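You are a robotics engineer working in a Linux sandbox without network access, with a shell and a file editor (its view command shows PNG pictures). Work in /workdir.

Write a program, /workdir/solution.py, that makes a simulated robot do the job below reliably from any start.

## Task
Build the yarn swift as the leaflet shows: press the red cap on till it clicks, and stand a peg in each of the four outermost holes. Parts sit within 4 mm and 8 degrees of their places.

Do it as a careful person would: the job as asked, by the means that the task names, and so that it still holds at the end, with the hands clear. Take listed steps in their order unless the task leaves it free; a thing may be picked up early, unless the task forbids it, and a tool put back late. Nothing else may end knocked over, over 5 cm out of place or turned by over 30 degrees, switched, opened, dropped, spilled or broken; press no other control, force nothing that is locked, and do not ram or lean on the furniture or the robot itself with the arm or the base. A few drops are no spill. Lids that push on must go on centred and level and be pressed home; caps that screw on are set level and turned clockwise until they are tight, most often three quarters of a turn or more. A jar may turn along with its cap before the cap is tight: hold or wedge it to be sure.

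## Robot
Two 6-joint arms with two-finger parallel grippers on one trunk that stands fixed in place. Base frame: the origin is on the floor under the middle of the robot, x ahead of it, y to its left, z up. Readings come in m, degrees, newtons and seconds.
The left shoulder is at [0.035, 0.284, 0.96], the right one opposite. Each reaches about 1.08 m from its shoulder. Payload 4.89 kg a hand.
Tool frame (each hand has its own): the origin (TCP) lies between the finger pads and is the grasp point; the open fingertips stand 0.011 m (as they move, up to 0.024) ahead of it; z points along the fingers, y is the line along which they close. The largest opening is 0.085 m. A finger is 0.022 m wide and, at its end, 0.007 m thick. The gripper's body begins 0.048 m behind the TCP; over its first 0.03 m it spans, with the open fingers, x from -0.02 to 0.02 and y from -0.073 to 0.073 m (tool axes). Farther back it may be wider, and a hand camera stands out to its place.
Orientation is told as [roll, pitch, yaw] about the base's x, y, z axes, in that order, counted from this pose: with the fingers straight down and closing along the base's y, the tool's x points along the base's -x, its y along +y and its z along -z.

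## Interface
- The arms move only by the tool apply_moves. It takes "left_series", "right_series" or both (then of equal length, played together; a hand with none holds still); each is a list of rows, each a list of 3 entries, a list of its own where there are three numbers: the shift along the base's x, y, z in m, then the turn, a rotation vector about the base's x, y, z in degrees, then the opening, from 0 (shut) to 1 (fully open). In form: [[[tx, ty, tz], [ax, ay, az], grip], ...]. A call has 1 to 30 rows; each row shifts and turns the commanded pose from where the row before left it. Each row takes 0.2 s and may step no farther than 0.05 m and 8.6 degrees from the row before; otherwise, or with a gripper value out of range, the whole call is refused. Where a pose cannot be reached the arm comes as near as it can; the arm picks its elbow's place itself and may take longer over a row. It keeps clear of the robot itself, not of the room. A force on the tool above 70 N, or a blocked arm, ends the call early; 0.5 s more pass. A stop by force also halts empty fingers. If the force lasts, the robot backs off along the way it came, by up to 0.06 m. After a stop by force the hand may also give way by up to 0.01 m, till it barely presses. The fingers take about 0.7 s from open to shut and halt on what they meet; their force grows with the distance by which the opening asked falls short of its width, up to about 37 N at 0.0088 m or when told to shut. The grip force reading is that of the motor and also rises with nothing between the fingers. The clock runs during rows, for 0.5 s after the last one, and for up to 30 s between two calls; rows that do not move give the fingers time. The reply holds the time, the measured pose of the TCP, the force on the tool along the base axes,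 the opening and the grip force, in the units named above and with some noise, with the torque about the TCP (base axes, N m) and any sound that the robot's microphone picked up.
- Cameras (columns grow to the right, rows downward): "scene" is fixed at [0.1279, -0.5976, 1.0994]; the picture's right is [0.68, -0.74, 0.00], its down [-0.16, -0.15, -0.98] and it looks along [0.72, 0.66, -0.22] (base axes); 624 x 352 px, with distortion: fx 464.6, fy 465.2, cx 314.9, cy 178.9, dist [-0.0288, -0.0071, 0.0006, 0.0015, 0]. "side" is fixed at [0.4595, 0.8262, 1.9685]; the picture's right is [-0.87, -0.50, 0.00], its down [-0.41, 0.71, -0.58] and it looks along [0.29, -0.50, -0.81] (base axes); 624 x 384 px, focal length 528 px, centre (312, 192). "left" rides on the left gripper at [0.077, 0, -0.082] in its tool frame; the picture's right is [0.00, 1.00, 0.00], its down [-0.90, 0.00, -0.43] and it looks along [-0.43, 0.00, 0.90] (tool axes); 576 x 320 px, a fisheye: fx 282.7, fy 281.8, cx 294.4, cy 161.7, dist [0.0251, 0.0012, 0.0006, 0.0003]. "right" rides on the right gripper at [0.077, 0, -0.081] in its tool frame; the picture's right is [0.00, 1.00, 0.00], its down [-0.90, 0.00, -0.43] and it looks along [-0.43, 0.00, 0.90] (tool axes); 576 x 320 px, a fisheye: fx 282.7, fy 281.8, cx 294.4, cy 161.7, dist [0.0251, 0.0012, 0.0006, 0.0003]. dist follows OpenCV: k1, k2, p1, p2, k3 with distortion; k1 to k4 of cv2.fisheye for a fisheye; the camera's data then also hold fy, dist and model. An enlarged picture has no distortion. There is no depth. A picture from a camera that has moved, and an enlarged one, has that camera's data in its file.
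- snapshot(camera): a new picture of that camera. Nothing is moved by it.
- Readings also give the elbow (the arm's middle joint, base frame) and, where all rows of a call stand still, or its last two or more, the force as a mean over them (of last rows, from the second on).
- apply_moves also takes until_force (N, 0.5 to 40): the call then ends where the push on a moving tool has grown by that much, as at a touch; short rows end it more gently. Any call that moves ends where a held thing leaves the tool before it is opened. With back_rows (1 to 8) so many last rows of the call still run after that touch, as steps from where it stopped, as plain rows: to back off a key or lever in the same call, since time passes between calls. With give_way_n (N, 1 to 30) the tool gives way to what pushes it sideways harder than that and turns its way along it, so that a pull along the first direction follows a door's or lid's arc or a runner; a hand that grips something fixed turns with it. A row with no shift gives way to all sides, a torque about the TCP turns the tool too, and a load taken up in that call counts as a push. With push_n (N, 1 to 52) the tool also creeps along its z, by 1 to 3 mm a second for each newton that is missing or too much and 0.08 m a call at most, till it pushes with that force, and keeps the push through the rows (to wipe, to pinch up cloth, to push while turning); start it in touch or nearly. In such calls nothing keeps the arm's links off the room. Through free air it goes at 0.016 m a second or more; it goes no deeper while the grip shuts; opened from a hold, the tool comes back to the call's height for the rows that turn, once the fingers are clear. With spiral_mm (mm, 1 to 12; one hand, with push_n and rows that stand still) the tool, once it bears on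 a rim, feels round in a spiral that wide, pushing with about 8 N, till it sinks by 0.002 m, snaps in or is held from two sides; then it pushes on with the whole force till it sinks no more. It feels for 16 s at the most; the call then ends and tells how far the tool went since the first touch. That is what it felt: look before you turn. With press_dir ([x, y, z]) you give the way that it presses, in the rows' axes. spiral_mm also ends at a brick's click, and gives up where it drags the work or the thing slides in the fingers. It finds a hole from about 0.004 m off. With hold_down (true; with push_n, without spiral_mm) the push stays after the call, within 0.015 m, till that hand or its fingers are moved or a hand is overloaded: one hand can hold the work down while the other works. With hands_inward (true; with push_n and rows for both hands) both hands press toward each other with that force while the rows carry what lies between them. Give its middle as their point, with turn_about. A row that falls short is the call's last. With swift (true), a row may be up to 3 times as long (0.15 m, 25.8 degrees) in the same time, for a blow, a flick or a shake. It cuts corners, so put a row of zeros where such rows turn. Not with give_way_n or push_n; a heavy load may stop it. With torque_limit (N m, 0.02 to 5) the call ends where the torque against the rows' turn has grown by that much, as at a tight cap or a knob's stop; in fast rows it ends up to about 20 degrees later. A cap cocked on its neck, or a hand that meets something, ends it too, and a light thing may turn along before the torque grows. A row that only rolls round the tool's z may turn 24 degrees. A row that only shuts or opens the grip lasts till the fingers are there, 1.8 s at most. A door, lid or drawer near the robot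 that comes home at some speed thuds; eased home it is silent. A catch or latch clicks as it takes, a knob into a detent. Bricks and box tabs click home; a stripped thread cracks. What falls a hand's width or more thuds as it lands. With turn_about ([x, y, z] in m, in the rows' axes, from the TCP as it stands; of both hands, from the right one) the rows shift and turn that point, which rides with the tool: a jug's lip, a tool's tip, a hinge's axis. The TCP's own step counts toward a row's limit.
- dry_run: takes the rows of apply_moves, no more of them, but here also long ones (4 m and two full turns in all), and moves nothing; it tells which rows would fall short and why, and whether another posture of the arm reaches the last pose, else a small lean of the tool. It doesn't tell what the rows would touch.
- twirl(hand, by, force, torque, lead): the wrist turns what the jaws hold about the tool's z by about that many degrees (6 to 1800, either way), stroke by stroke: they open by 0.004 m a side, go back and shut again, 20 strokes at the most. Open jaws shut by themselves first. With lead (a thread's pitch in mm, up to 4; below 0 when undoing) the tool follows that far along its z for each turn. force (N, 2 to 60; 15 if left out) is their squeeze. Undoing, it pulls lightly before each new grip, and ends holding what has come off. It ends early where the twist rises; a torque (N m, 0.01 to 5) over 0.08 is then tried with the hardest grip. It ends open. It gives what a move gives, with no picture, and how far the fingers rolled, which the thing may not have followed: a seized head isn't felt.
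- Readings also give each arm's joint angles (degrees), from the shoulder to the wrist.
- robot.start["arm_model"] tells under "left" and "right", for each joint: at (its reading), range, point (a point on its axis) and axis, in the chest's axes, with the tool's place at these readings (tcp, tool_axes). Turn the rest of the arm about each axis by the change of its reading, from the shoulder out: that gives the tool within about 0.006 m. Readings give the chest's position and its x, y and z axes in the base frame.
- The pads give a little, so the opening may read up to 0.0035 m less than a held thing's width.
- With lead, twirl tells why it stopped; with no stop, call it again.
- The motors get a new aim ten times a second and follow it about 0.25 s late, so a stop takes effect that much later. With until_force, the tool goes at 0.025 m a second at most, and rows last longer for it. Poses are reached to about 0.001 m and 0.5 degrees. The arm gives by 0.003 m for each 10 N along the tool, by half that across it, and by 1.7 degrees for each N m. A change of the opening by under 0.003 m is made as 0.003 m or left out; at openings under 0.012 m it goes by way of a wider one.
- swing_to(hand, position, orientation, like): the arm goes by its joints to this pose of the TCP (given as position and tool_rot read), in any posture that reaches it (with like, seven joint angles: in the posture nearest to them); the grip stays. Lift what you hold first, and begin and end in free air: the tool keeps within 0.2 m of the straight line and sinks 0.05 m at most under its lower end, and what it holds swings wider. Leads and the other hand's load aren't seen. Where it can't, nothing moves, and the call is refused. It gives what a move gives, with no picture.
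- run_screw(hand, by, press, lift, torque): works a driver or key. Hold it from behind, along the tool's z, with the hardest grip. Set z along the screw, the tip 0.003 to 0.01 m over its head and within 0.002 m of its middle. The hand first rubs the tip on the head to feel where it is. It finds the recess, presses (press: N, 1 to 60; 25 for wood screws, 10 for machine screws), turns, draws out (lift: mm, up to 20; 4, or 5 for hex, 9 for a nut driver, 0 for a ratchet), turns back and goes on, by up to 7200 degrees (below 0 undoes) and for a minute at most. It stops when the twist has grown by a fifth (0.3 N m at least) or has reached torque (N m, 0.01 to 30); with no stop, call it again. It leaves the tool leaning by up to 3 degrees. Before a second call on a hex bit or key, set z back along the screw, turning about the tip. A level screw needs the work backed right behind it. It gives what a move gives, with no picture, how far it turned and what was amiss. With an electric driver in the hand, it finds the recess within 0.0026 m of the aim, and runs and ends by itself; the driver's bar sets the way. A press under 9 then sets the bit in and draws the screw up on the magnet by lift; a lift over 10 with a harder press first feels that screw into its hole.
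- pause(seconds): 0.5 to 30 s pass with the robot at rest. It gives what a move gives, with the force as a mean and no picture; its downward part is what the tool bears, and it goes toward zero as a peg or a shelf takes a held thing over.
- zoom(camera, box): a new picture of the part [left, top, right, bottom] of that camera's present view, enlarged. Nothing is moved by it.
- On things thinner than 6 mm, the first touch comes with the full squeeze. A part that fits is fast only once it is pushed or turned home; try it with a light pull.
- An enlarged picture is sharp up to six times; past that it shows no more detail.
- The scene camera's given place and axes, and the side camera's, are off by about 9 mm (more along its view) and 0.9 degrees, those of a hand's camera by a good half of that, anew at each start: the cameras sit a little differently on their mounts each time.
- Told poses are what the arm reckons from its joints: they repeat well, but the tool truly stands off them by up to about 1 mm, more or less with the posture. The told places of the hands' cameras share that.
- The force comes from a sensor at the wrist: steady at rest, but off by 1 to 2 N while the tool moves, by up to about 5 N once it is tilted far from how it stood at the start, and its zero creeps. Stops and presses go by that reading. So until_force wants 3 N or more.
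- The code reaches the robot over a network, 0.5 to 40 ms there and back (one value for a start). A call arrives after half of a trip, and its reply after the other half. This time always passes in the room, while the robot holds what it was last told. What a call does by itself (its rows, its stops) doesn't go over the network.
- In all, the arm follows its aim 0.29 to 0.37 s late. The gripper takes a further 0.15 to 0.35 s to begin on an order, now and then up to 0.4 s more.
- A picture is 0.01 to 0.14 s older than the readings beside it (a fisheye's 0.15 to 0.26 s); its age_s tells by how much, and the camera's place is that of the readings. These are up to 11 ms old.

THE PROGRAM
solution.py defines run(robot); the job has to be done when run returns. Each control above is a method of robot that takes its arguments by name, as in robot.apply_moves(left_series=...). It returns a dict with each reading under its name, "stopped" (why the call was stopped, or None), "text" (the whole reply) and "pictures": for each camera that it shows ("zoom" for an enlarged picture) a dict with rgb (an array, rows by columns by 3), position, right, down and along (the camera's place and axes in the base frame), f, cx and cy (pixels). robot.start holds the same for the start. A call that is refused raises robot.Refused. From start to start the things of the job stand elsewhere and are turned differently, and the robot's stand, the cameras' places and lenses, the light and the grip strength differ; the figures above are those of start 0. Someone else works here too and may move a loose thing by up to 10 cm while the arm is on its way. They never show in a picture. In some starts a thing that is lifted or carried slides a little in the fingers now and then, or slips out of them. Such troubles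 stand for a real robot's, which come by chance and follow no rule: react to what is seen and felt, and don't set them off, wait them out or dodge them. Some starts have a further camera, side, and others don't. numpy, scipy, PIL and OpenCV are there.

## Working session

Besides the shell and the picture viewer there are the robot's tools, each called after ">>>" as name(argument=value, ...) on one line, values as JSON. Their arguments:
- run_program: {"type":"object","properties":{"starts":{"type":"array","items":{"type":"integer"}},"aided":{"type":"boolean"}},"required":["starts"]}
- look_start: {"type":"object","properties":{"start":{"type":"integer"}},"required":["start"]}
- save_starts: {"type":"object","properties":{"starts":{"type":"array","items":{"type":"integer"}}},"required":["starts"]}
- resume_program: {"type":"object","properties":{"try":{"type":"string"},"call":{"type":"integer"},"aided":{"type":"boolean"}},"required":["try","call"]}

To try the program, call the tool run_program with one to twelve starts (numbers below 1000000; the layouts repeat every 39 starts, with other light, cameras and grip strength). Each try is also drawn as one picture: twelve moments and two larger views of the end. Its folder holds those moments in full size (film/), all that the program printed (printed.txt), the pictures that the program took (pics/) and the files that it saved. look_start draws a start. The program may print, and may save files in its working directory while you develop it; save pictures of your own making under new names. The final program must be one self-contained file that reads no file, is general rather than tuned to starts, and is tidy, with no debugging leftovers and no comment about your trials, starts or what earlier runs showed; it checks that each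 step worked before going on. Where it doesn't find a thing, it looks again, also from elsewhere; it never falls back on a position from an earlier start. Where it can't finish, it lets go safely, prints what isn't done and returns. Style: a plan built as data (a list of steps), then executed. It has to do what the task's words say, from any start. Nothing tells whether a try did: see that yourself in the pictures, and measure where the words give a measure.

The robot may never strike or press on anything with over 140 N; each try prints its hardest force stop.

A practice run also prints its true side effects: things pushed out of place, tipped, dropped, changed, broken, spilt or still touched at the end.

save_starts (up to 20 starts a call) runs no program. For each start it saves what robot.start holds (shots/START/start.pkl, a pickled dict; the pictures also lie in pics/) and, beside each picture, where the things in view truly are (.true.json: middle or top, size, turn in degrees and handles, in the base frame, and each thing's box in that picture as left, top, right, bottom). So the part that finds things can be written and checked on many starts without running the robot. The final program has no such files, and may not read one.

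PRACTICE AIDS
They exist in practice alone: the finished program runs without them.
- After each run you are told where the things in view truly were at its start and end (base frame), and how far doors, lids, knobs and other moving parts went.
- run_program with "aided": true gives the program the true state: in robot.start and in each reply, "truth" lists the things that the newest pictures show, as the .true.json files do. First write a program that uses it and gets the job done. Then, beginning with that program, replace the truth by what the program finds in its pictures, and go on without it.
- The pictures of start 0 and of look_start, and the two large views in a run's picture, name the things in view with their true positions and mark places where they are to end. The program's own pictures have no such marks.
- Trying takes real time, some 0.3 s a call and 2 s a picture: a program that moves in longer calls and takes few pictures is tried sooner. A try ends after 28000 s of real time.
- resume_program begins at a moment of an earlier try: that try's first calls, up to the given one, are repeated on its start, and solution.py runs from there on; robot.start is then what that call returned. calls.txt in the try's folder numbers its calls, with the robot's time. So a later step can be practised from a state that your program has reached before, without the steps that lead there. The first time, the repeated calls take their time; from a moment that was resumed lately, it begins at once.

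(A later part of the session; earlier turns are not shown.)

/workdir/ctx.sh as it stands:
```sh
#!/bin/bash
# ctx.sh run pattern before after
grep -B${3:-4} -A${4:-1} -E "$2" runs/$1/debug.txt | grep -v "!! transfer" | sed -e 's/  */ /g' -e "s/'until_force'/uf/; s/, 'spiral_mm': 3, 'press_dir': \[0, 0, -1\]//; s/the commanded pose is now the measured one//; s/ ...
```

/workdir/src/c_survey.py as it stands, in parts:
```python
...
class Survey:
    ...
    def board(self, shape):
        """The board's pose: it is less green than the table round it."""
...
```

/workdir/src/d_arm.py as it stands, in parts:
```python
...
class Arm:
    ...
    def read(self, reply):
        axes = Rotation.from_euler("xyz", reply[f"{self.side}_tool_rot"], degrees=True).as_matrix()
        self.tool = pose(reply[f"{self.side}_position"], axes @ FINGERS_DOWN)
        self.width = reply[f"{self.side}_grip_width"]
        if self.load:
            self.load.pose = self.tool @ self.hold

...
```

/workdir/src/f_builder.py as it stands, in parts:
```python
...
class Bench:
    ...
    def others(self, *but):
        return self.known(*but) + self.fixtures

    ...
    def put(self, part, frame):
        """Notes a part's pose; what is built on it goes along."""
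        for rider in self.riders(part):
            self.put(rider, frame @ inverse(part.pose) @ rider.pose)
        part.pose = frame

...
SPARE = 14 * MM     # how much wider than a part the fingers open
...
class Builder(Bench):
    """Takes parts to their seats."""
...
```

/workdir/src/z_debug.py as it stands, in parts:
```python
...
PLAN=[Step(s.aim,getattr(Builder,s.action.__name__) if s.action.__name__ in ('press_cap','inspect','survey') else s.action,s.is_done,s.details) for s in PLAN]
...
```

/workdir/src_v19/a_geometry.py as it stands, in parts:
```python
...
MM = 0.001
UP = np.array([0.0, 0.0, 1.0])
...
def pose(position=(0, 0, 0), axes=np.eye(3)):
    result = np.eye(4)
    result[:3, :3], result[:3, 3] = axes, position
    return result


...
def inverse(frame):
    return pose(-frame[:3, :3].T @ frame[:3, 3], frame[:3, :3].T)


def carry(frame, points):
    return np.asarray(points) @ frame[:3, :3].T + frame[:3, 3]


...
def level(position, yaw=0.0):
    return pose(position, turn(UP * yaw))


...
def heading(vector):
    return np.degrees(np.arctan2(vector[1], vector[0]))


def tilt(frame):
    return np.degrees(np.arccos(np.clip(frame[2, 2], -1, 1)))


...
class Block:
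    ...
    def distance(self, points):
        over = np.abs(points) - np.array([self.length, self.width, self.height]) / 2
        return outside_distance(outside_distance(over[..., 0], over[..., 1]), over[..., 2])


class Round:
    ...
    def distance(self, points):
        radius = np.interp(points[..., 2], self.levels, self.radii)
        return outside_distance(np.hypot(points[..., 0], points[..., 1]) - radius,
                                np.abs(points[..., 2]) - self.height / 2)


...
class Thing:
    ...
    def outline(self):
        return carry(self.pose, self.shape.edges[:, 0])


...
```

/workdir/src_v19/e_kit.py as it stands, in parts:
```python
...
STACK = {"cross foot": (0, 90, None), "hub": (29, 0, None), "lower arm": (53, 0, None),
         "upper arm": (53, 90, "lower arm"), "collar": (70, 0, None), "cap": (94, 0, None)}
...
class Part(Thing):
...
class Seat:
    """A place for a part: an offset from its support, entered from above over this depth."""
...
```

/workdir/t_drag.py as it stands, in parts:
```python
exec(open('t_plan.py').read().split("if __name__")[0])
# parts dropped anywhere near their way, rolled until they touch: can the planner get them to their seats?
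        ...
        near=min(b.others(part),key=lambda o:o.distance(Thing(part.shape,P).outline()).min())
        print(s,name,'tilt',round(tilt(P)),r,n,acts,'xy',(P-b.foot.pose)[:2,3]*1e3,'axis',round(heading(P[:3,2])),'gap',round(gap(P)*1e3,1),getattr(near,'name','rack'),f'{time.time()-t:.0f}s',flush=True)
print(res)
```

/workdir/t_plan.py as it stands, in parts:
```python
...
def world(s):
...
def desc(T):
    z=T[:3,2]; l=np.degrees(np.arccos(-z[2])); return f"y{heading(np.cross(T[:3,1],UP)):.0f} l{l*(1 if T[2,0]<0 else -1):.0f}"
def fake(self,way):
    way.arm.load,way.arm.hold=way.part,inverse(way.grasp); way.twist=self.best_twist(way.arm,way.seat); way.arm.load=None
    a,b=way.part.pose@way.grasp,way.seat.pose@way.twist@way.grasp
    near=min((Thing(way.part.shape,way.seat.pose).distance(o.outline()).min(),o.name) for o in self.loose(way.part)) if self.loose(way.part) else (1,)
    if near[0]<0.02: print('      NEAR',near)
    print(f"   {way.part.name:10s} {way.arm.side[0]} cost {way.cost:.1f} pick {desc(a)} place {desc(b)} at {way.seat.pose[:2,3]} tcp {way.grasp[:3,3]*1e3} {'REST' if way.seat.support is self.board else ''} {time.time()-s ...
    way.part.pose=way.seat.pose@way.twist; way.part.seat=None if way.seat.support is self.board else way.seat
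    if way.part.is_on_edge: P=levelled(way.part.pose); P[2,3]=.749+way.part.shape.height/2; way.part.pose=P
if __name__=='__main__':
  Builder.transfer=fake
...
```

```bash
cd /workdir; for r in 117 118 119 120 122 123 124; do echo == $r; ./ctx.sh 021_start$r "DRAG " 0 11 190 | grep -E "DRAG|uf|push|fit|!!" ; done; ./ctx.sh 021_start119 "did not get" 4 0 250 | head -8
```

```text
== 117
[ 644.5 #307] DRAG cap right [895.8 30.43 761.62] yaw -0.0 tilt 0.3 press [-0.98 -3.66 38.25] y75 l30 by [-28.28 -28.28 0. ]
[ 688.9 #311] move right 7 {uf: 5} [894.6 27. 805. ] F [-0.8, 0.8, -0.2] T [-0.05, -0.07, -0.08] w 0.0 []
[ 691.4 #312] move right 9 {uf: 3.5} [894.3 27. 798.2] F [-1.2, 0.5, 0.6] T [0.01, -0.11, -0.09] w 0.0 ['stop 9 (right hand): TOUCH']
[ 697.6 #316] fit110 CAP [316] sup 0.94 [870.02 2.37 760.28] yaw -0.0 tilt 0.2 d [ 2.51 0.23 -1.33] [ 0.37 -0.29 -0. ] | spindle cap err [2.02 0.37 0.28] yaw 54.0 tilt 0 0.5s
[ 711.2 #321] fit111 SPINDLE_FOOT [319, 321] sup 0.89 [884.25 96.05 764.26] yaw -44.9 tilt 0.0 d [-0.26 -0.32 0.1 ] [ 0.01 -0.02 -0.07] | spindle foot err [0.25 0.05 1.26] yaw -45.0 tilt 0 4
[ 711.2 #321] fit112 LOWER_ARM [319, 321] sup 0.99 [883.94 96.36 817.33] yaw -44.7 tilt 0.0 d [0.22 0.1 0.11] [-0. -0.03 -0.03] | swift arm err [-0.06 0.36 1.33] yaw -45.0 tilt 0 2.4s
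== 118
[ 250.0 #120] DRAG hub left [838.95 116.53 763.74] yaw 0.0 tilt 0.5 press [ 5. 8.66 39.99] y60 l-0 by [28.28 28.28 0. ]
[ 285.5 #123] move left 7 {uf: 5} [844.1 125.4 809.1] F [0.2, 0.0, 0.5] T [-0.03, 0.04, -0.01] w 0.0 []
[ 287.9 #124] move left 9 {uf: 3.5} [844.3 125.2 802.4] F [0.5, 0.5, 1.6] T [-0.07, 0.1, 0.0] w 0.0 ['stop 9 (left hand): TOUCH']
[ 294.3 #128] fit47 HUB [128] sup 0.92 [864.24 142.39 763.39] yaw 0.0 tilt 0.3 d [-3. -2.43 -0.33] [-0.46 0.24 0. ] | swift hub err [-0.76 -0.61 -0.61] yaw -140.0 tilt 0 0.3s
[ 301.2 #132] fit48 SPINDLE_FOOT [130, 132] sup 0.85 [833.72 44.82 761.92] yaw -44.9 tilt 0.0 d [-0.03 0.04 -0.09] [-0.01 0.01 0.03] | spindle foot err [-0.28 -0.18 -1.08] yaw -45.0 tilt 0 1
[ 494.9 #219] DRAG collar right [831.46 -19.36 758.12] yaw -0.0 tilt 0.4 press [ 2.16 -8.05 33.59] y105 l40 by [ -0. -40. 0.]
[ 530.5 #222] move right 7 {uf: 5} [833.4 -27.4 796.2] F [-1.5, -0.9, -0.9] T [0.17, -0.14, -0.15] w 0.0 []
[ 532.9 #223] move right 9 {uf: 3.5} [833.3 -27.4 790.2] F [-1.1, -0.5, -0.2] T [0.16, -0.1, -0.11] w 0.0 ['stop 9 (right hand): TOUCH']
[ 539.5 #227] fit78 COLLAR [227] sup 0.99 [832.34 -58.39 757.31] yaw -0.0 tilt 0.1 d [ 0.88 0.97 -0.79] [ 0.21 -0.17 0. ] | brass collar err [-0.66 -0.39 0.31] yaw -85.0 tilt 0 0.2s
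[ 552.7 #232] fit79 SPINDLE_FOOT [230, 232] sup 0.82 [833.8 44.51 762.08] yaw -45.2 tilt 0.0 d [ 0.44 0.67 -0.18] [-0. -0.01 0.08] | spindle foot err [-0.2 -0.49 -0.92] yaw -45.0 tilt 0 1.2s
[ 552.7 #232] fit80 LOWER_ARM [230, 232] sup 0.89 [833.72 44.87 815.44] yaw -44.3 tilt 0.0 d [-0.26 0.21 -0.01] [-0.01 0.04 0.16] | swift arm err [-0.28 -0.13 -0.56] yaw -44.0 tilt 0 1.0s
[ 676.3 #290] DRAG cap right [821.52 -22.69 761.91] yaw -0.0 tilt 0.2 press [ 5. -8.66 36.59] y-60 l-0 by [-28.28 -28.28 0. ]
[ 713.1 #293] move right 7 {uf: 5} [826.4 -31.7 803.3] F [0.5, -0.5, -0.8] T [0.06, 0.07, 0.02] w 0.0 []
[ 715.7 #294] move right 9 {uf: 3.5} [826.3 -32.1 795.7] F [1.0, -0.2, -0.2] T [0.04, 0.14, 0.02] w 0.0 ['stop 9 (right hand): TOUCH']
[ 722.2 #298] fit104 CAP [298] sup 0.86 [793.86 -50.17 760.64] yaw -0.0 tilt 0.1 d [ 0.63 0.81 -1.27] [ 0.04 0. -0. ] | spindle cap err [-0.14 -0.17 0.64] yaw -143.0 tilt 0 0.2s
[ 735.4 #303] fit105 SPINDLE_FOOT [301, 303] sup 0.82 [833.3 44.55 762.27] yaw -45.0 tilt 0.0 d [ 0.4 -0.32 -0.69] [-0.01 0. 0.16] | spindle foot err [-0.7 -0.45 -0.73] yaw -45.0 tilt 0 1.5s
[ 735.4 #303] fit106 LOWER_ARM [301, 303] sup 0.91 [833.42 45.05 815.43] yaw -44.1 tilt 0.0 d [-0.04 0.35 -0.2 ] [-0. 0.02 0.06] | swift arm err [-0.58 0.05 -0.57] yaw -44.0 tilt 0 1.3s
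== 119
[ 445.6 #216] DRAG collar right [834.73 32.37 757.7 ] yaw -0.0 tilt 0.9 press [ 2.16 -8.05 33.59] y105 l40 by [ -0. -40. 0.]
[ 488.6 #220] move right 7 {uf: 5} [836.4 24.8 796.3] F [0.9, 0.0, 0.5] T [-0.1, 0.12, 0.1] w 0.0 []
[ 490.9 #221] move right 9 {uf: 3.5} [836.5 24.6 789.8] F [1.0, -0.4, 2.1] T [-0.12, 0.16, 0.11] w 0.0 ['stop 9 (right hand): TOUCH']
[ 496.6 #225] fit79 COLLAR [225] sup 1.00 [836.36 -8.67 756.68] yaw -0.0 tilt 0.1 d [ 1.64 -1.04 -1. ] [ 0.52 -0.86 0. ] | brass collar err [ 1.36 -0.67 -0.32] yaw 8.0 tilt 0 0.4s
[ 509.4 #230] fit80 SPINDLE_FOOT [228, 230] sup 0.81 [837.02 96.07 763.22] yaw -44.7 tilt 0.0 d [-1.72 2.14 0.47] [ 0.01 -0. -0.14] | spindle foot err [2.02 1.07 0.22] yaw -45.0 tilt 0 1.2s
[ 509.4 #230] fit81 LOWER_ARM [228, 230] sup 0.96 [837.77 96.3 816.27] yaw -44.9 tilt 0.0 d [0.11 0.22 0.22] [-0. -0.03 0.13] | swift arm err [1.77 1.3 0.27] yaw -45.0 tilt 0 0.9s
== 120
[ 508.7 #252] DRAG collar right [892.56 -15.73 756.85] yaw 0.0 tilt 0.4 press [ -3.27 -12.21 31.76] y75 l50 by [-28.28 -28.28 0. ]
[ 542.3 #255] move right 7 {uf: 5} [889.4 -28.6 794.2] F [-1.6, -0.3, 1.9] T [-0.21, -0.12, -0.12] w 0.0 []
[ 544.6 #256] move right 9 {uf: 3.5} [889.3 -28.6 788.6] F [-1.2, 0.3, 2.1] T [-0.19, -0.12, -0.11] w 0.0 ['stop 9 (right hand): TOUCH']
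[ 550.6 #260] fit80 COLLAR [260] sup 0.98 [863.24 -43.76 756.42] yaw 0.0 tilt 0.0 d [-1.03 0.25 -0.44] [-0.05 -0.4 0. ] | brass collar err [ 0.24 -0.76 -0.58] yaw 172.0 tilt 0 0.2s
[ 564.3 #265] fit81 SPINDLE_FOOT [263, 265] sup 0.92 [885.68 45.42 762.55] yaw -45.0 tilt 0.0 d [-0.04 -0.11 -0.25] [ 0. -0.01 -0.13] | spindle foot err [ 0.68 0.42 -0.45] yaw -45.0 tilt 0 1
[ 564.3 #265] fit82 LOWER_ARM [263, 265] sup 0.96 [885.8 46.06 815.74] yaw -44.9 tilt 0.0 d [ 0.04 -0.02 -0.03] [ 0.01 -0.01 0.16] | swift arm err [ 0.8 0.06 -0.26] yaw -45.0 tilt 0 1.1s
[ 677.1 #323] DRAG cap right [879.04 -16.76 760.52] yaw -0.0 tilt 0.0 press [ 2.59 -9.66 36.59] y-75 l-0 by [-28.28 -28.28 0. ]
[ 717.4 #326] move right 7 {uf: 5} [882.2 -27. 803. ] F [-0.4, -0.3, 0.1] T [0.01, -0.06, 0.03] w 0.0 []
[ 719.8 #327] move right 9 {uf: 3.5} [882.1 -27.1 795.5] F [0.5, -0.2, 1.1] T [0.0, 0.08, 0.02] w 0.0 ['stop 9 (right hand): TOUCH']
[ 725.6 #331] fit106 CAP [331] sup 0.86 [853.73 -43.51 760.28] yaw 0.0 tilt 0.5 d [ 2.97 1.53 -0.24] [-0.13 -0.46 -0. ] | spindle cap err [ 0.73 -0.51 0.28] yaw -104.0 tilt 0 0.5s
[ 736.2 #335] fit107 SPINDLE_FOOT [333, 335] sup 0.86 [884.7 45.06 762.92] yaw -45.0 tilt 0.0 d [-0.31 -0.45 0.18] [ 0. -0. 0.06] | spindle foot err [-0.3 0.06 -0.08] yaw -45.0 tilt 0 1.9s
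[ 736.2 #335] fit108 LOWER_ARM [333, 335] sup 0.94 [884.76 45.54 816.05] yaw -45.0 tilt 0.0 d [-0. -0.07 -0.06] [ 0.01 -0.04 0.01] | swift arm err [-0.24 -0.46 0.05] yaw -45.0 tilt 0 1.2s
== 122
[ 235.2 #117] DRAG hub left [838.02 112.46 766.26] yaw -0.0 tilt 0.4 press [ 5. 8.66 39.99] y60 l-0 by [28.28 28.28 0. ]
[ 269.6 #120] move left 7 {uf: 5} [842.5 121.4 811.3] F [0.0, 0.3, 0.6] T [-0.06, 0.02, 0.01] w 0.0 []
[ 272.2 #121] move left 9 {uf: 3.5} [843. 121.1 803.3] F [-0.9, 0.6, 1.1] T [-0.08, -0.08, 0.01] w 0.0 ['stop 9 (left hand): TOUCH']
[ 278.3 #125] fit47 HUB [125] sup 0.90 [865.63 140.44 764.56] yaw -0.0 tilt 0.2 d [-0.67 -0.32 -1.7 ] [-0.22 0.07 -0. ] | swift hub err [-0.37 0.44 0.56] yaw -152.0 tilt 0 0.2s
[ 285.0 #129] fit48 SPINDLE_FOOT [127, 129] sup 0.82 [835.27 45.89 764.53] yaw -44.7 tilt 0.0 d [-0.38 -0.03 0.11] [0. 0. 0.07] | spindle foot err [0.27 0.89 1.53] yaw -45.0 tilt 0 1.2s
[ 478.8 #219] DRAG collar right [834.98 -17.7 757.23] yaw 0.0 tilt 0.6 press [ -3.27 -12.21 31.76] y75 l50 by [-28.28 -28.28 0. ]
[ 520.2 #223] move right 7 {uf: 5} [832.4 -29.1 793.6] F [-0.8, 2.2, -1.6] T [0.03, -0.02, -0.09] w 0.0 []
[ 522.5 #224] move right 9 {uf: 3.5} [832.2 -29. 787.7] F [-1.1, 1.6, -1.5] T [0.19, -0.07, -0.07] w 0.0 ['stop 8 (right hand): TOUCH']
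[ 528.4 #228] fit79 COLLAR [228] sup 0.05 [805.23 -44.68 757.88] yaw -0.0 tilt 0.9 d [-1.46 1.3 0.67] [-0.32 0.45 -0. ] | brass collar err [19.23 5.32 -5.12] yaw -144.0 tilt 90 0.2s
[ 533.3 #232] fit80 COLLAR [230, 232] sup 0.36 [788.27 -49.73 763.84] yaw 0.0 tilt 4.5 d [-18.39 -3.81 6.67] [1.09 4.8 0. ] | brass collar err [2.27 0.27 0.84] yaw -144.0 tilt 90 0.7s
[ 533.3 #232] fit81 COLLAR [230, 232] sup 0.39 [785.12 -47.6 759.82] yaw -0.0 tilt 7.7 d [-3.12 2.13 -0.57] [ 6.06 -0.52 -0. ] | brass collar err [-0.88 2.4 -3.18] yaw -144.0 tilt 90 0.6s
[ 533.3 #232] !! confirm the collar is not where it was
[ 533.3 #232] !! drag the collar is not where it was
[ 697.6 #312] DRAG cap left [828.83 105.89 762.26] yaw -0.0 tilt 0.5 press [-0. 8.34 37.19] y-90 l40 by [28.28 28.28 0. ]
[ 733.6 #315] move left 7 {uf: 5} [828.4 114.5 804.1] F [0.6, 0.9, -0.9] T [-0.22, 0.03, -0.09] w 0.0 []
[ 735.9 #316] move left 9 {uf: 3.5} [828.8 114.6 797.8] F [0.6, 1.7, -0.3] T [-0.26, 0.02, -0.08] w 0.0 ['stop 9 (left hand): TOUCH']
[ 742.0 #320] fit114 CAP [320] sup 0.93 [856.39 131.02 761.83] yaw -0.0 tilt 0.2 d [-0.72 -3.16 -0.41] [-0.27 0.25 0. ] | spindle cap err [-0.61 0.02 1.83] yaw 40.0 tilt 0 0.2s
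[ 750.0 #324] fit115 SPINDLE_FOOT [322, 324] sup 0.83 [835.58 45.68 764.09] yaw -44.5 tilt 0.0 d [-0.38 0.57 1.89] [0. 0.02 0.52] | spindle foot err [0.58 0.68 1.09] yaw -45.0 tilt 0 1.5s
[ 750.0 #324] fit116 LOWER_ARM [322, 324] sup 0.91 [835.85 46.66 817.49] yaw -44.7 tilt 0.0 d [-0.18 -0.29 0.55] [ 0.02 0. -0.21] | swift arm err [0.85 0.66 1.49] yaw -45.0 tilt 0 1.5s
== 123
[ 558.8 #251] DRAG collar right [828.55 -23.68 755.69] yaw 0.0 tilt 0.3 press [ -3.27 -12.21 31.76] y75 l50 by [-28.28 -28.28 0. ]
[ 593.3 #255] move right 7 {uf: 5} [825.3 -34.7 792.6] F [-0.9, -1.2, -1.2] T [0.29, -0.09, -0.1] w 0.0 []
[ 595.1 #256] move right 9 {uf: 3.5} [825.5 -34.7 788.8] F [-1.0, -1.0, -0.5] T [0.3, -0.08, -0.09] w 0.0 ['stop 7 (right hand): TOUCH']
[ 601.6 #260] fit84 COLLAR [260] sup 0.94 [799.22 -52.54 756.5 ] yaw 0.0 tilt 0.1 d [-1.04 -0.58 0.81] [ 0.23 0.24 -0. ] | brass collar err [ 0.22 -1.54 -0.5 ] yaw 111.0 tilt 0 0.1s
[ 616.5 #265] fit85 SPINDLE_FOOT [263, 265] sup 0.79 [835.15 44.33 762.1 ] yaw -45.0 tilt 0.0 d [-0.74 -0.73 -0.29] [ 0.01 -0.01 -0.08] | spindle foot err [-0.85 -0.67 -0.9 ] yaw -45.0 tilt 
[ 730.6 #322] DRAG cap left [831.24 103.66 760.04] yaw -0.0 tilt 0.1 press [-0. 8.34 37.19] y-90 l40 by [28.28 28.28 0. ]
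[ 766.7 #325] move left 7 {uf: 5} [831. 111.8 802.3] F [-0.7, 4.1, 0.3] T [-0.43, -0.09, 0.02] w 0.0 []
[ 768.7 #326] move left 9 {uf: 3.5} [831.1 111.9 797.6] F [-1.8, 3.6, 0.6] T [-0.42, -0.18, 0.1] w 0.0 ['stop 8 (left hand): TOUCH']
[ 774.7 #330] fit110 CAP [330] sup 0.96 [859.17 131.87 760.7 ] yaw 0.0 tilt 0.3 d [-0.35 -0.07 0.66] [ 0.01 -0.14 0. ] | spindle cap err [-0.83 -0.13 0.7 ] yaw 96.0 tilt 0 0.7s
[ 783.0 #334] fit111 SPINDLE_FOOT [332, 334] sup 0.82 [835.4 44.23 762.67] yaw -45.0 tilt 0.0 d [-0.36 0.16 0.02] [-0. -0. -0.17] | spindle foot err [-0.6 -0.77 -0.33] yaw -45.0 tilt 0 1.6s
[ 783.0 #334] fit112 LOWER_ARM [332, 334] sup 0.89 [835.37 44.63 816.03] yaw -45.3 tilt 0.0 d [ 0.13 -0.05 0.03] [-0. -0.01 0.18] | swift arm err [-0.63 -0.37 0.03] yaw -45.0 tilt 0 1.0s
== 124
[ 456.6 #216] DRAG collar left [776.04 43.5 758.42] yaw 0.0 tilt 0.3 press [-12.64 0. 31.76] y0 l50 by [-28.28 28.28 0. ]
[ 493.2 #219] move left 7 {uf: 5} [763.9 44.1 795. ] F [-4.2, -3.8, -0.3] T [0.35, -0.4, 0.44] w 0.0 []
[ 495.6 #220] move left 9 {uf: 3.5} [763.8 44.1 789.6] F [-3.0, -3.8, 0.5] T [0.37, -0.37, 0.43] w 0.0 ['stop 9 (left hand): TOUCH']
[ 501.5 #224] fit75 COLLAR [224] sup 0.97 [748.99 71.84 758.49] yaw 0.0 tilt 0.0 d [1.23 0.06 0.07] [-0.21 -0.15 0. ] | brass collar err [ 0.99 -0.16 1.49] yaw 1.0 tilt 0 0.2s
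[ 508.5 #228] fit76 SPINDLE_FOOT [226, 228] sup 0.86 [835.26 44.98 763.51] yaw -44.8 tilt 0.0 d [0.16 0.65 0.41] [ 0. -0.01 -0.05] | spindle foot err [ 0.26 -0.02 0.51] yaw -45.0 tilt 0 1.4s
[ 508.5 #228] fit77 LOWER_ARM [226, 228] sup 0.96 [835.29 44.94 816.68] yaw -44.3 tilt 0.0 d [ 0.33 -0.16 0.38] [ 0. -0.02 0.12] | swift arm err [ 0.29 -0.06 0.68] yaw -44.0 tilt 0 1.3s
[ 617.3 #280] DRAG cap right [831.97 -13.65 760.53] yaw 0.0 tilt 1.0 press [ 2.16 -8.05 37.19] y105 l40 by [ -0. -40. 0.]
[ 660.0 #284] move right 7 {uf: 5} [834. -20.9 802. ] F [0.4, -0.2, 0.0] T [0.0, 0.04, 0.07] w 0.0 []
[ 662.1 #285] move right 9 {uf: 3.5} [834. -20.9 797.1] F [0.1, -0.5, 0.2] T [0.07, 0.01, 0.03] w 0.0 ['stop 8 (right hand): TOUCH']
[ 667.8 #289] fit100 CAP [289] sup 0.94 [832.69 -51.99 761.06] yaw 0.0 tilt 0.0 d [0.72 1.66 0.56] [ 0.86 0.46 -0. ] | spindle cap err [-0.31 1.01 1.06] yaw -141.0 tilt 0 0.3s
[ 674.5 #293] fit101 SPINDLE_FOOT [291, 293] sup 0.85 [834.74 44.69 762.88] yaw -44.8 tilt 0.0 d [ 0.47 0.36 -0.44] [ 0. -0.01 -0.35] | spindle foot err [-0.26 -0.31 -0.12] yaw -45.0 tilt 0 
[ 674.5 #293] fit102 LOWER_ARM [291, 293] sup 0.97 [834.94 44.8 815.77] yaw -44.5 tilt 0.0 d [0.09 0.23 0.09] [-0.01 -0.03 -0.03] | swift arm err [-0.06 -0.2 -0.23] yaw -44.0 tilt 0 1.9s
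[ 557.3 #251] CONFIRM cap
[ 557.3 #252] fit91 CAP [252] sup 0.97 [ 784.23 -405.72 753.81] yaw -131.1 tilt 89.6 d [0.28 0.99 1.14] [-0.8 -0.51 0. ] | spindle cap err [ 0.23 -0.72 0.81] yaw 137.0 tilt 90 0.2s
[ 560.4 #253] move right 11 {uf: 6} [ 795.3 -393.9 771.2] F [-0.2, 1.7, 1.9] T [-0.05, -0.15, 0.13] w 0.0396 []
[ 561.6 #254] move right 1 {} [ 795.4 -393.8 771.2] F [-0.3, 2.0, 2.0] T [-0.1, -0.14, 0.14] w 0.0256 []
```

```bash
cd /workdir; ./ctx.sh 021_start118 "DROPPED peg" 0 75 170 | grep -E "DROPPED|FIND|FOLLOW|SURVEY|!!" | head -30; ./ctx.sh 021_start118 "DROPPED peg" 0 200 170 | grep fit | sort -k7 -r | head -3;  grep -H -E "!! pick the .*(moved|not where)" runs/*/debug.txt | sed 's/runs.//; s/.debug.txt//' | cut -c1-110
```

```text
[ 883.3 #373] DROPPED peg 2 [763.15 45.94 835.01]
[ 887.1 #375] FOLLOW_UP peg 2 [937.6 152.26 860.48] yaw 45.9 tilt 0.0
[ 892.5 #379] FIND peg 2
[ 892.5 #379] SURVEY 
[ 912.7 #393] FOLLOW_UP peg 2 [1053. 212. 758.51] yaw -30.0 tilt 90.0
[ 912.7 #393] FOLLOW_UP peg 2 [1083. 191. 758.51] yaw 62.0 tilt 90.0
[ 912.7 #393] FOLLOW_UP peg 2 [1053. -7. 800.01] yaw 0.0 tilt 0.0
[ 919.9 #397] FOLLOW_UP peg 2 [1053. 185. 800.01] yaw 0.0 tilt 0.0
[ 933.4 #402] SURVEY 
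[ 952.4 #415] FOLLOW_UP peg 2 [1053. 212. 758.51] yaw -30.0 tilt 90.0
[ 952.4 #415] FOLLOW_UP peg 2 [1083. 191. 758.51] yaw 62.0 tilt 90.0
[ 952.4 #415] FOLLOW_UP peg 2 [1053. -7. 800.01] yaw 0.0 tilt 0.0
[ 959.7 #419] FOLLOW_UP peg 2 [1053. 185. 800.01] yaw 0.0 tilt 0.0
[1139.5 #480] fit279 PEG [478, 480] sup 0.98 [ 824.83 -230.18 801.98] yaw -0.0 tilt 0.7 d [ 0.49 -0. 1.97] [-0.14 0.59 0. ] | yarn peg err [-0.17 -0.18 -1.02] yaw -90.0 t
[1139.5 #480] fit278 PEG [478, 480] sup 0.98 [ 824.33 -230.18 803.63] yaw -0.0 tilt 0.1 d [-0.3 -0.02 1.33] [ 0.05 -0.46 0. ] | yarn peg err [-0.67 -0.18 0.63] yaw -90.0 
[1108.1 #473] fit268 PEG [471, 473] sup 0.43 [1041.3 179.94 762.5 ] yaw 139.4 tilt 129.4 d [ 13.67 -11.85 0.46] [-17.62 19.1 -0. ] | yarn swift leaflet err [-104.7 84.94 
008_start1:[ 385.1 #193]   !! pick the cross foot is not where it was
008_start2:[ 160.3 #81]   !! pick the cross foot is not where it was
011_start0:[ 620.9 #282]   !! pick the peg 4 is not where it was
011_start1:[ 409.3 #201]   !! pick the upper arm is not where it was
011_start4:[ 480.9 #220]   !! pick the peg 2 is not where it was
012_start13:[ 201.8 #102]   !! pick the hub is not where it was
012_start18:[ 168.8 #92]   !! pick the cross foot is not where it was
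016_start51:[ 368.5 #170]   !! pick the cap is not where it was
017_start43:[ 207.9 #94]   !! pick the hub is not where it was
017_start47:[ 206.7 #100]   !! pick the hub is not where it was
018_start83:[ 402.9 #185]   !! pick the cap is not where it was
019_start84:[ 528.8 #248]   !! pick the cap is not where it was
020_start158:[ 141.2 #71]   !! pick the cross foot is not where it was
021_start117:[ 288.9 #132]   !! pick the hub is not where it was
021_start118:[ 750.1 #310]   !! pick the cap is not where it was
021_start119:[ 618.1 #276]   !! pick the cap is not where it was
021_start121:[ 158.2 #74]   !! pick the cross foot is not where it was
```

```bash
cd /workdir; cat > t_move.py <<'E'
exec(open('t_plan.py').read().split("if __name__")[0])
# one part moved by up to 10 cm just before its step: can the planner finish?
import io,contextlib
rng=np.random.default_rng(int(sys.argv[1])); N=int(sys.argv[2]); names=sys.argv[3:]; Builder.transfer=fake; Builder.lose=lambda s,p:None
acts=[]
def sw(s,a): acts.append('swing'); s.put(s.rotor[0],s.rotor[0].pose@level(0,a))
def dr(s,w,sh): acts.append(f'drag {w.part.name} {desc(w.grasp)} {w.arm.side} {sh[:2]*1e3}'); w.part.pose=pose(sh)@w.part.pose
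def tr(s,w):
    if getattr(w,'spare',SPARE)!=SPARE: acts.append('tight')
    fake(s,w)
Builder.swing_rotor=sw; Builder.drag=dr; Builder.transfer=tr
G={}; _g=Part.grips
def grips(s):
    k=s.shape,s.is_on_edge
    if k not in G: G[k]=_g(s)
    return G[k]
Part.grips=grips
res=Counter()
for k in range(N):
    s=int(rng.integers(20)); b=world(s); b.t=time.time(); name=str(rng.choice(names))
    for n,(h,yaw,mate) in STACK.items():
        if n==name: break
        p=b.parts[n]; p.seat=Seat(b.foot,level(UP*h*MM,yaw),0,b.parts.get(mate)); p.pose=p.seat.pose
    part=b.parts[name]; st=[x for x in PLAN if x.details==(name,)][0]
    def gap(P):
        me=Thing(part.shape,P)
        return min(min(o.distance(me.outline()).min(),me.distance(o.outline()).min()) for o in b.others(part) if isinstance(o,Part) or o.shape.length<.1)
    for _ in range(300):
        a=rng.uniform(0,7); d=rng.uniform(.03,.1)*np.array([np.cos(a),np.sin(a),0]); P=pose(d)@part.pose
        ends=carry(inverse(b.board.pose),Thing(part.shape,P).outline())
        if gap(P)>0.004 and ends[:,0].max()<.23 and ends[:,0].min()>-.24 and abs(ends[:,1]).max()<.5: break
    part.pose=P; acts.clear(); n=0; t=time.time()
    near=min(b.others(part),key=lambda o:o.distance(Thing(part.shape,P).outline()).min()); g=gap(P)
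    try:
        with contextlib.redirect_stdout(io.StringIO()):
            while not st.is_done(b,*st.details) and n<6: st.action(b,*st.details); n+=1
        r='ok' if st.is_done(b,*st.details) else 'LOOP'
    except Setback as ex: r='FAIL'
    res[r,tuple(sorted({x.split()[0] for x in acts}))]+=1
    if r!='ok' or acts:
        print(s,name,'tilt',round(tilt(P)),r,n,acts,'xy',P[:2,3]*1e3,'yaw',round(heading(P[:3,0])),'gap',round(g*1e3,1),getattr(near,'name','fixture'),f'{time.time()-t:.0f}s',flush=True)
print(res)
E
(timeout 500 python3 t_move.py 1 60 "cross foot" "lower arm" "upper arm" > tmp/d1.txt 2>&1 &) ; timeout 500 python3 t_move.py 2 90 hub collar cap > tmp/d2.txt 2>&1; sleep 20; cat tmp/d1.txt tmp/d2.txt
```

```text
9 lower arm tilt 0 FAIL 0 [] xy [887.38 377.5 ] yaw 0 gap 19.5 fixture 3s
2 lower arm tilt 0 FAIL 0 [] xy [774.9  427.84] yaw 0 gap 19.2 fixture 3s
12 lower arm tilt 0 FAIL 0 [] xy [892.07 276.17] yaw 0 gap 20.8 fixture 3s
17 lower arm tilt 0 FAIL 0 [] xy [799.57 388.92] yaw 0 gap 8.1 fixture 3s
14 lower arm tilt 0 FAIL 0 [] xy [893.43 387.75] yaw 0 gap 9.3 fixture 2s
Counter({('ok', ()): 55, ('FAIL', ()): 5})
<string>:16: RuntimeWarning: invalid value encountered in arccos
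Counter({('ok', ()): 90})
```

```bash
cd /workdir; for r in 008_start1 008_start2 011_start0 011_start1 011_start4 012_start13 012_start18 016_start51 017_start43 017_start47 018_start83 019_start84 020_start158 021_start117 021_start118 021_start119 021_start121; do echo == $r; n=$(grep -n -m1 -E "!! pick the .*(moved|not where)" runs/$r/debug.txt | cut -d: -f1); head -$n runs/$r/debug.txt | grep TRANSFER | tail -1 | sed 's/  */ /g' | cut -c1-90;  tail -n +$n runs/$r/debug.txt | grep -m1 TRANSFER | sed 's/  */ /g'| cut -c1-90; done
```

```text
== 008_start1
[ 367.8 #185] TRANSFER cross foot right cost 4.0 pick [562.9 344.7 778.1] y90 l11 place [8
== 008_start2
[ 140.6 #73] TRANSFER cross foot left cost 4.6 pick [788.4 275.24 775.93] y27 l10 place [8
[ 226.6 #118] TRANSFER cross foot left cost 4.2 pick [870.37 273.96 777.86] y26 l10 place 
== 011_start0
[ 607.8 #276] TRANSFER peg 4 right cost 1.9 pick [ 871.67 -281.76 812.17] y15 l30 seat [77
[ 653.9 #303] TRANSFER peg 2 right cost 1.9 pick [ 871.1 -232.38 812.85] y15 l30 seat [773
== 011_start1
[ 390.1 #194] TRANSFER upper arm left cost 4.5 pick [803.76 253.62 777.04] y19 l0 seat [83
== 011_start4
[ 467.4 #214] TRANSFER peg 2 left cost 1.9 pick [983.6 152.44 860.83] y-0 l30 seat [989.1 
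[ 510.5 #240] TRANSFER peg 4 left cost 3.3 pick [ 868.07 -222.34 813.68] y-45 l45 seat [98
== 012_start13
[ 184.1 #91] TRANSFER hub right cost 2.7 pick [ 962.35 -347.86 775.52] y45 l15 seat [884.3
[ 241.6 #126] TRANSFER hub right cost 2.8 pick [ 960.32 -248.64 775.39] y-45 l15 seat [884
== 012_start18
[ 142.7 #80] TRANSFER cross foot left cost 4.3 pick [795.92 266.25 776.46] y16 l10 seat [8
[ 207.1 #116] TRANSFER cross foot left cost 4.2 pick [863.22 238.35 776.58] y15 l10 seat [
== 016_start51
[ 345.0 #159] TRANSFER cap right cost 3.4 pick [ 750.02 -205.42 775.93] y-45 l0 seat [834.
[ 408.1 #195] TRANSFER cap right cost 3.5 pick [ 693.47 -132.67 775.8 ] y-30 l1 seat [835.
== 017_start43
[ 183.3 #82] TRANSFER hub right cost 2.3 pick [ 818.53 -288.23 778.13] y0 l20 seat [884.34
[ 249.9 #119] TRANSFER hub left cost 2.0 pick [ 745.26 -223.48 778.54] y-30 l15 seat [884.
== 017_start47
[ 183.2 #88] TRANSFER hub right cost 2.5 pick [ 889.43 -181.89 776.74] y-0 l10 seat [834.8
[ 249.6 #125] TRANSFER hub right cost 2.8 pick [ 872.25 -278.12 775.55] y-0 l10 seat [835.
== 018_start83
[ 381.8 #174] TRANSFER cap left cost 4.6 pick [830.73 46.79 854.96] y-15 l2 seat [834.62 4
[ 438.7 #208] TRANSFER cap right cost 3.4 pick [ 774.49 -252.43 779.77] y0 l10 seat [835.0
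== 019_start84
[ 494.2 #236] TRANSFER cap left cost 3.1 pick [ 748.25 -116.6 777.21] y-30 l0 seat [834.1 
[ 564.5 #271] TRANSFER cap left cost 4.0 pick [ 813.01 -134.07 778.37] y-75 l15 seat [834.
== 020_start158
[ 111.5 #59] TRANSFER cross foot left cost 4.3 pick [788.2 276.01 778.59] y27 l10 seat [83
[ 180.3 #95] TRANSFER cross foot left cost 6.4 pick [822.44 269.38 788.72] y-153 l-0 seat 
== 021_start117
[ 253.8 #120] TRANSFER hub right cost 7.5 pick [881.54 2.15 783.24] y105 l40 seat [884.68 
[ 332.6 #156] TRANSFER hub left cost 2.7 pick [861.27 -48.16 777.28] y-30 l10 seat [884.81
== 021_start118
[ 722.2 #298] TRANSFER cap left cost 4.0 pick [793.88 -50.14 777.16] y-45 l0 seat [833.24 
[ 787.1 #334] TRANSFER cap left cost 2.8 pick [ 753.44 -112.54 777.92] y-30 l-0 seat [833.
== 021_start119
[ 595.6 #265] TRANSFER cap left cost 4.8 pick [835.78 98.16 855.01] y-90 l3 seat [836.1 93
[ 655.0 #300] TRANSFER cap left cost 3.3 pick [689.05 96.43 777.74] y-15 l-0 seat [835.84 
== 021_start121
[ 127.2 #62] TRANSFER cross foot left cost 5.1 pick [825.34 285.17 782.64] y0 l15 seat [88
```

```bash
cd /workdir; ./ctx.sh 021_start119 "TRANSFER cap left cost 4.8" 16 16 200; echo; ./ctx.sh 018_start83 "TRANSFER cap left cost 4.6" 6 16 200 | grep -E "CAP|!!|cap"
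```

```text
[ 548.3 #249] fit89 LOWER_ARM [247, 249] sup 0.95 [836.97 93.64 815.51] yaw -45.0 tilt 0.1 d [ 0.04 0.14 -0.06] [ 0. -0.09 0.03] | swift arm err [ 0.97 -1.36 -0.49] yaw -45.0 tilt 0 0.9s
[ 548.3 #249] fit90 UPPER_ARM [247, 249] sup 0.93 [836.82 93.78 815.55] yaw 46.0 tilt 0.0 d [-0.08 -0.14 -0.07] [-0. -0.04 0.08] | swift arm err [ 0.82 -1.22 -0.45] yaw -45.0 tilt 0 1.2s
[ 548.3 #249] PICK 
[ 553.2 #250] move right 1 {} [677.5 94.4 886.8] F [0.1, -0.4, 1.0] T [0.09, 0.07, 0.07] w 0.0396 []
[ 557.3 #251] CONFIRM cap
[ 557.3 #252] fit91 CAP [252] sup 0.97 [ 784.23 -405.72 753.81] yaw -131.1 tilt 89.6 d [0.28 0.99 1.14] [-0.8 -0.51 0. ] | spindle cap err [ 0.23 -0.72 0.81] yaw 137.0 tilt 90 0.2s
[ 560.4 #253] move right 11 {uf: 6} [ 795.3 -393.9 771.2] F [-0.2, 1.7, 1.9] T [-0.05, -0.15, 0.13] w 0.0396 []
[ 561.6 #254] move right 1 {} [ 795.4 -393.8 771.2] F [-0.3, 2.0, 2.0] T [-0.1, -0.14, 0.14] w 0.0256 []
[ 568.6 #256] RECOVER False
[ 568.6 #256] PUT_DOWN 
[ 581.0 #258] move right 26 {uf: 5} [669.6 94.6 777.4] F [0.0, 0.3, 2.6] T [0.02, 0.16, 0.02] w 0.0256 ['stop 25 (right hand): TOUCH']
[ 582.3 #259] move right 1 {} [669.6 94.6 777.4] F [-0.2, 0.0, 1.7] T [0.02, 0.17, 0.04] w 0.0392 []
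[ 583.9 #260] FOLLOW_UP cap [836.1 93.34 856.52] yaw -44.9 tilt 0.0
[ 595.6 #265] fit92 CAP [263, 265] sup 0.63 [836.82 97.61 834.52] yaw -44.9 tilt 3.3 d [ -2.5 3.54 -22. ] [ 0.98 -3.15 0. ] | brass collar err [0.82 2.61 1.52] yaw -37.0 tilt 0 0.7s
[ 595.6 #265] fit93 CAP [263, 265] sup 0.24 [815.33 88.13 852.55] yaw -44.9 tilt 5.3 d [-11.05 -18.35 -19.97] [-5.13 1.14 -0. ] | brass collar err [-20.67 -6.87 19.55] yaw -37.0 tilt 0 0.3s
[ 595.6 #265] TRANSFER cap left cost 4.8 pick [835.78 98.16 855.01] y-90 l3 seat [836.1 93.34 856.52] real 882
[ 595.6 #265] MEASURE_SWIFT left
[ 602.8 #269] fit94 SPINDLE_FOOT [267, 269] sup 0.79 [835.84 95.67 763.77] yaw -44.8 tilt 0.0 d [-1.83 1.46 1.25] [-0. -0. 0.03] | spindle foot err [0.84 0.67 0.77] yaw -45.0 tilt 0 1.3s
[ 602.8 #269] fit95 LOWER_ARM [267, 269] sup 0.97 [836.37 96. 817.09] yaw -44.8 tilt 0.0 d [-0.27 -0.23 0.33] [0. 0.01 0.12] | swift arm err [0.37 1. 1.09] yaw -45.0 tilt 0 1.1s
[ 602.8 #269] fit96 UPPER_ARM [267, 269] sup 0.94 [836.36 96.22 816.86] yaw 46.2 tilt 0.0 d [ 0.16 -0.05 -0.27] [-0.01 0.02 0.04] | swift arm err [0.36 1.22 0.86] yaw -45.0 tilt 0 1.3s
[ 602.8 #269] PICK 
[ 607.7 #270] move left 1 {} [794.8 128.1 956. ] F [0.2, 0.0, -0.4] T [-0.01, 0.03, -0.01] w 0.0396 []
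[ 610.3 #271] CONFIRM cap
[ 610.3 #272] fit97 CAP [272] sup 0.38 [834.35 96.03 835.22] yaw 0.1 tilt 4.2 d [-2.43 -1.6 0.79] [-0.81 -0.52 -0. ] | brass collar err [-1.65 1.03 2.22] yaw -37.0 tilt 0 0.2s
[ 618.1 #276] fit98 CAP [274, 276] sup 0.45 [838.18 96.82 834.02] yaw 0.1 tilt 6.2 d [ 1.33 -0.78 -0.59] [-3.04 -1.26 -0. ] | brass collar err [2.18 1.82 1.02] yaw -37.0 tilt 0 1.3s
[ 618.1 #276] !! confirm the cap is not where it was
[ 618.1 #276] !! pick the cap is not where it was
[ 618.1 #276] RECOVER False
[ 618.1 #276] FOLLOW_UP cap [835.84 95.67 857.77] yaw -44.8 tilt 0.0
[ 624.2 #280] fit99 CAP [278, 280] sup 0.50 [834.68 99.51 837.6 ] yaw -44.7 tilt 5.1 d [ -3.53 1.9 -20.17] [-3.8 -3.38 -0. ] | brass collar err [-1.32 4.51 4.6 ] yaw -37.0 tilt 0 0.8s
[ 624.2 #280] fit100 CAP [278, 280] sup 0.43 [826.59 100.08 860.26] yaw -44.8 tilt 1.8 d [ -9.67 -3.39 -13.51] [ 0.18 -1.76 -0. ] | brass collar err [-9.41 5.08 27.26] yaw -37.0 tilt 0 0.9s

[ 371.8 #169] FOLLOW_UP cap [834.62 45.24 856.56] yaw -45.3 tilt 0.0
[ 381.8 #174] fit71 CAP [172, 174] sup 0.60 [831.48 46.47 834.45] yaw -45.3 tilt 2.3 d [ -3.09 -1.36 -22.11] [ 0.85 -2.11 0. ] | brass collar err [-3.52 1.47 1.45] yaw 138.0 tilt 0 0.8s
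[ 381.8 #174] fit72 CAP [172, 174] sup 0.23 [824.16 52.02 855.4 ] yaw -45.4 tilt 6.9 d [-12.18 -2.66 -17.16] [ 1.9 -6.65 0. ] | brass collar err [-10.84 7.02 22.4 ] yaw 138.0 tilt 0 0.3s
[ 381.8 #174] TRANSFER cap left cost 4.6 pick [830.73 46.79 854.96] y-15 l2 seat [834.62 45.24 856.56] real 634
[ 397.1 #180] CONFIRM cap
[ 397.1 #181] fit76 CAP [181] sup 0.37 [832.42 44.33 834.58] yaw 0.0 tilt 2.3 d [ 0.95 -2.14 0.06] [ 0.14 -0.12 0. ] | brass collar err [-2.58 -0.67 1.58] yaw 138.0 tilt 0 0.2s
[ 402.9 #185] fit77 CAP [183, 185] sup 0.42 [832.62 44.66 834.59] yaw 0.1 tilt 3.3 d [ 1.15 -1.82 0.06] [-0.43 -0.94 0. ] | brass collar err [-2.38 -0.34 1.59] yaw 138.0 tilt 0 1.1s
[ 402.9 #185] !! confirm the cap is not where it was
[ 402.9 #185] !! pick the cap is not where it was
[ 402.9 #185] FOLLOW_UP cap [835.06 45.53 855.61] yaw -44.9 tilt 0.0
[ 409.4 #189] fit78 CAP [187, 189] sup 0.46 [831.87 45.48 835.3 ] yaw -44.9 tilt 3.0 d [ -2.23 -2.29 -20.31] [ 0.39 -2.98 -0. ] | brass collar err [-3.13 0.48 2.3 ] yaw 138.0 tilt 0 1.2s
[ 409.4 #189] fit79 CAP [187, 189] sup 0.33 [821.79 56.67 857.05] yaw -44.9 tilt 3.4 d [-17.27 -1.47 -14.56] [ 1.69 -3. 0. ] | brass collar err [-13.21 11.67 24.05] yaw 138.0 tilt 0 1.0s
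```

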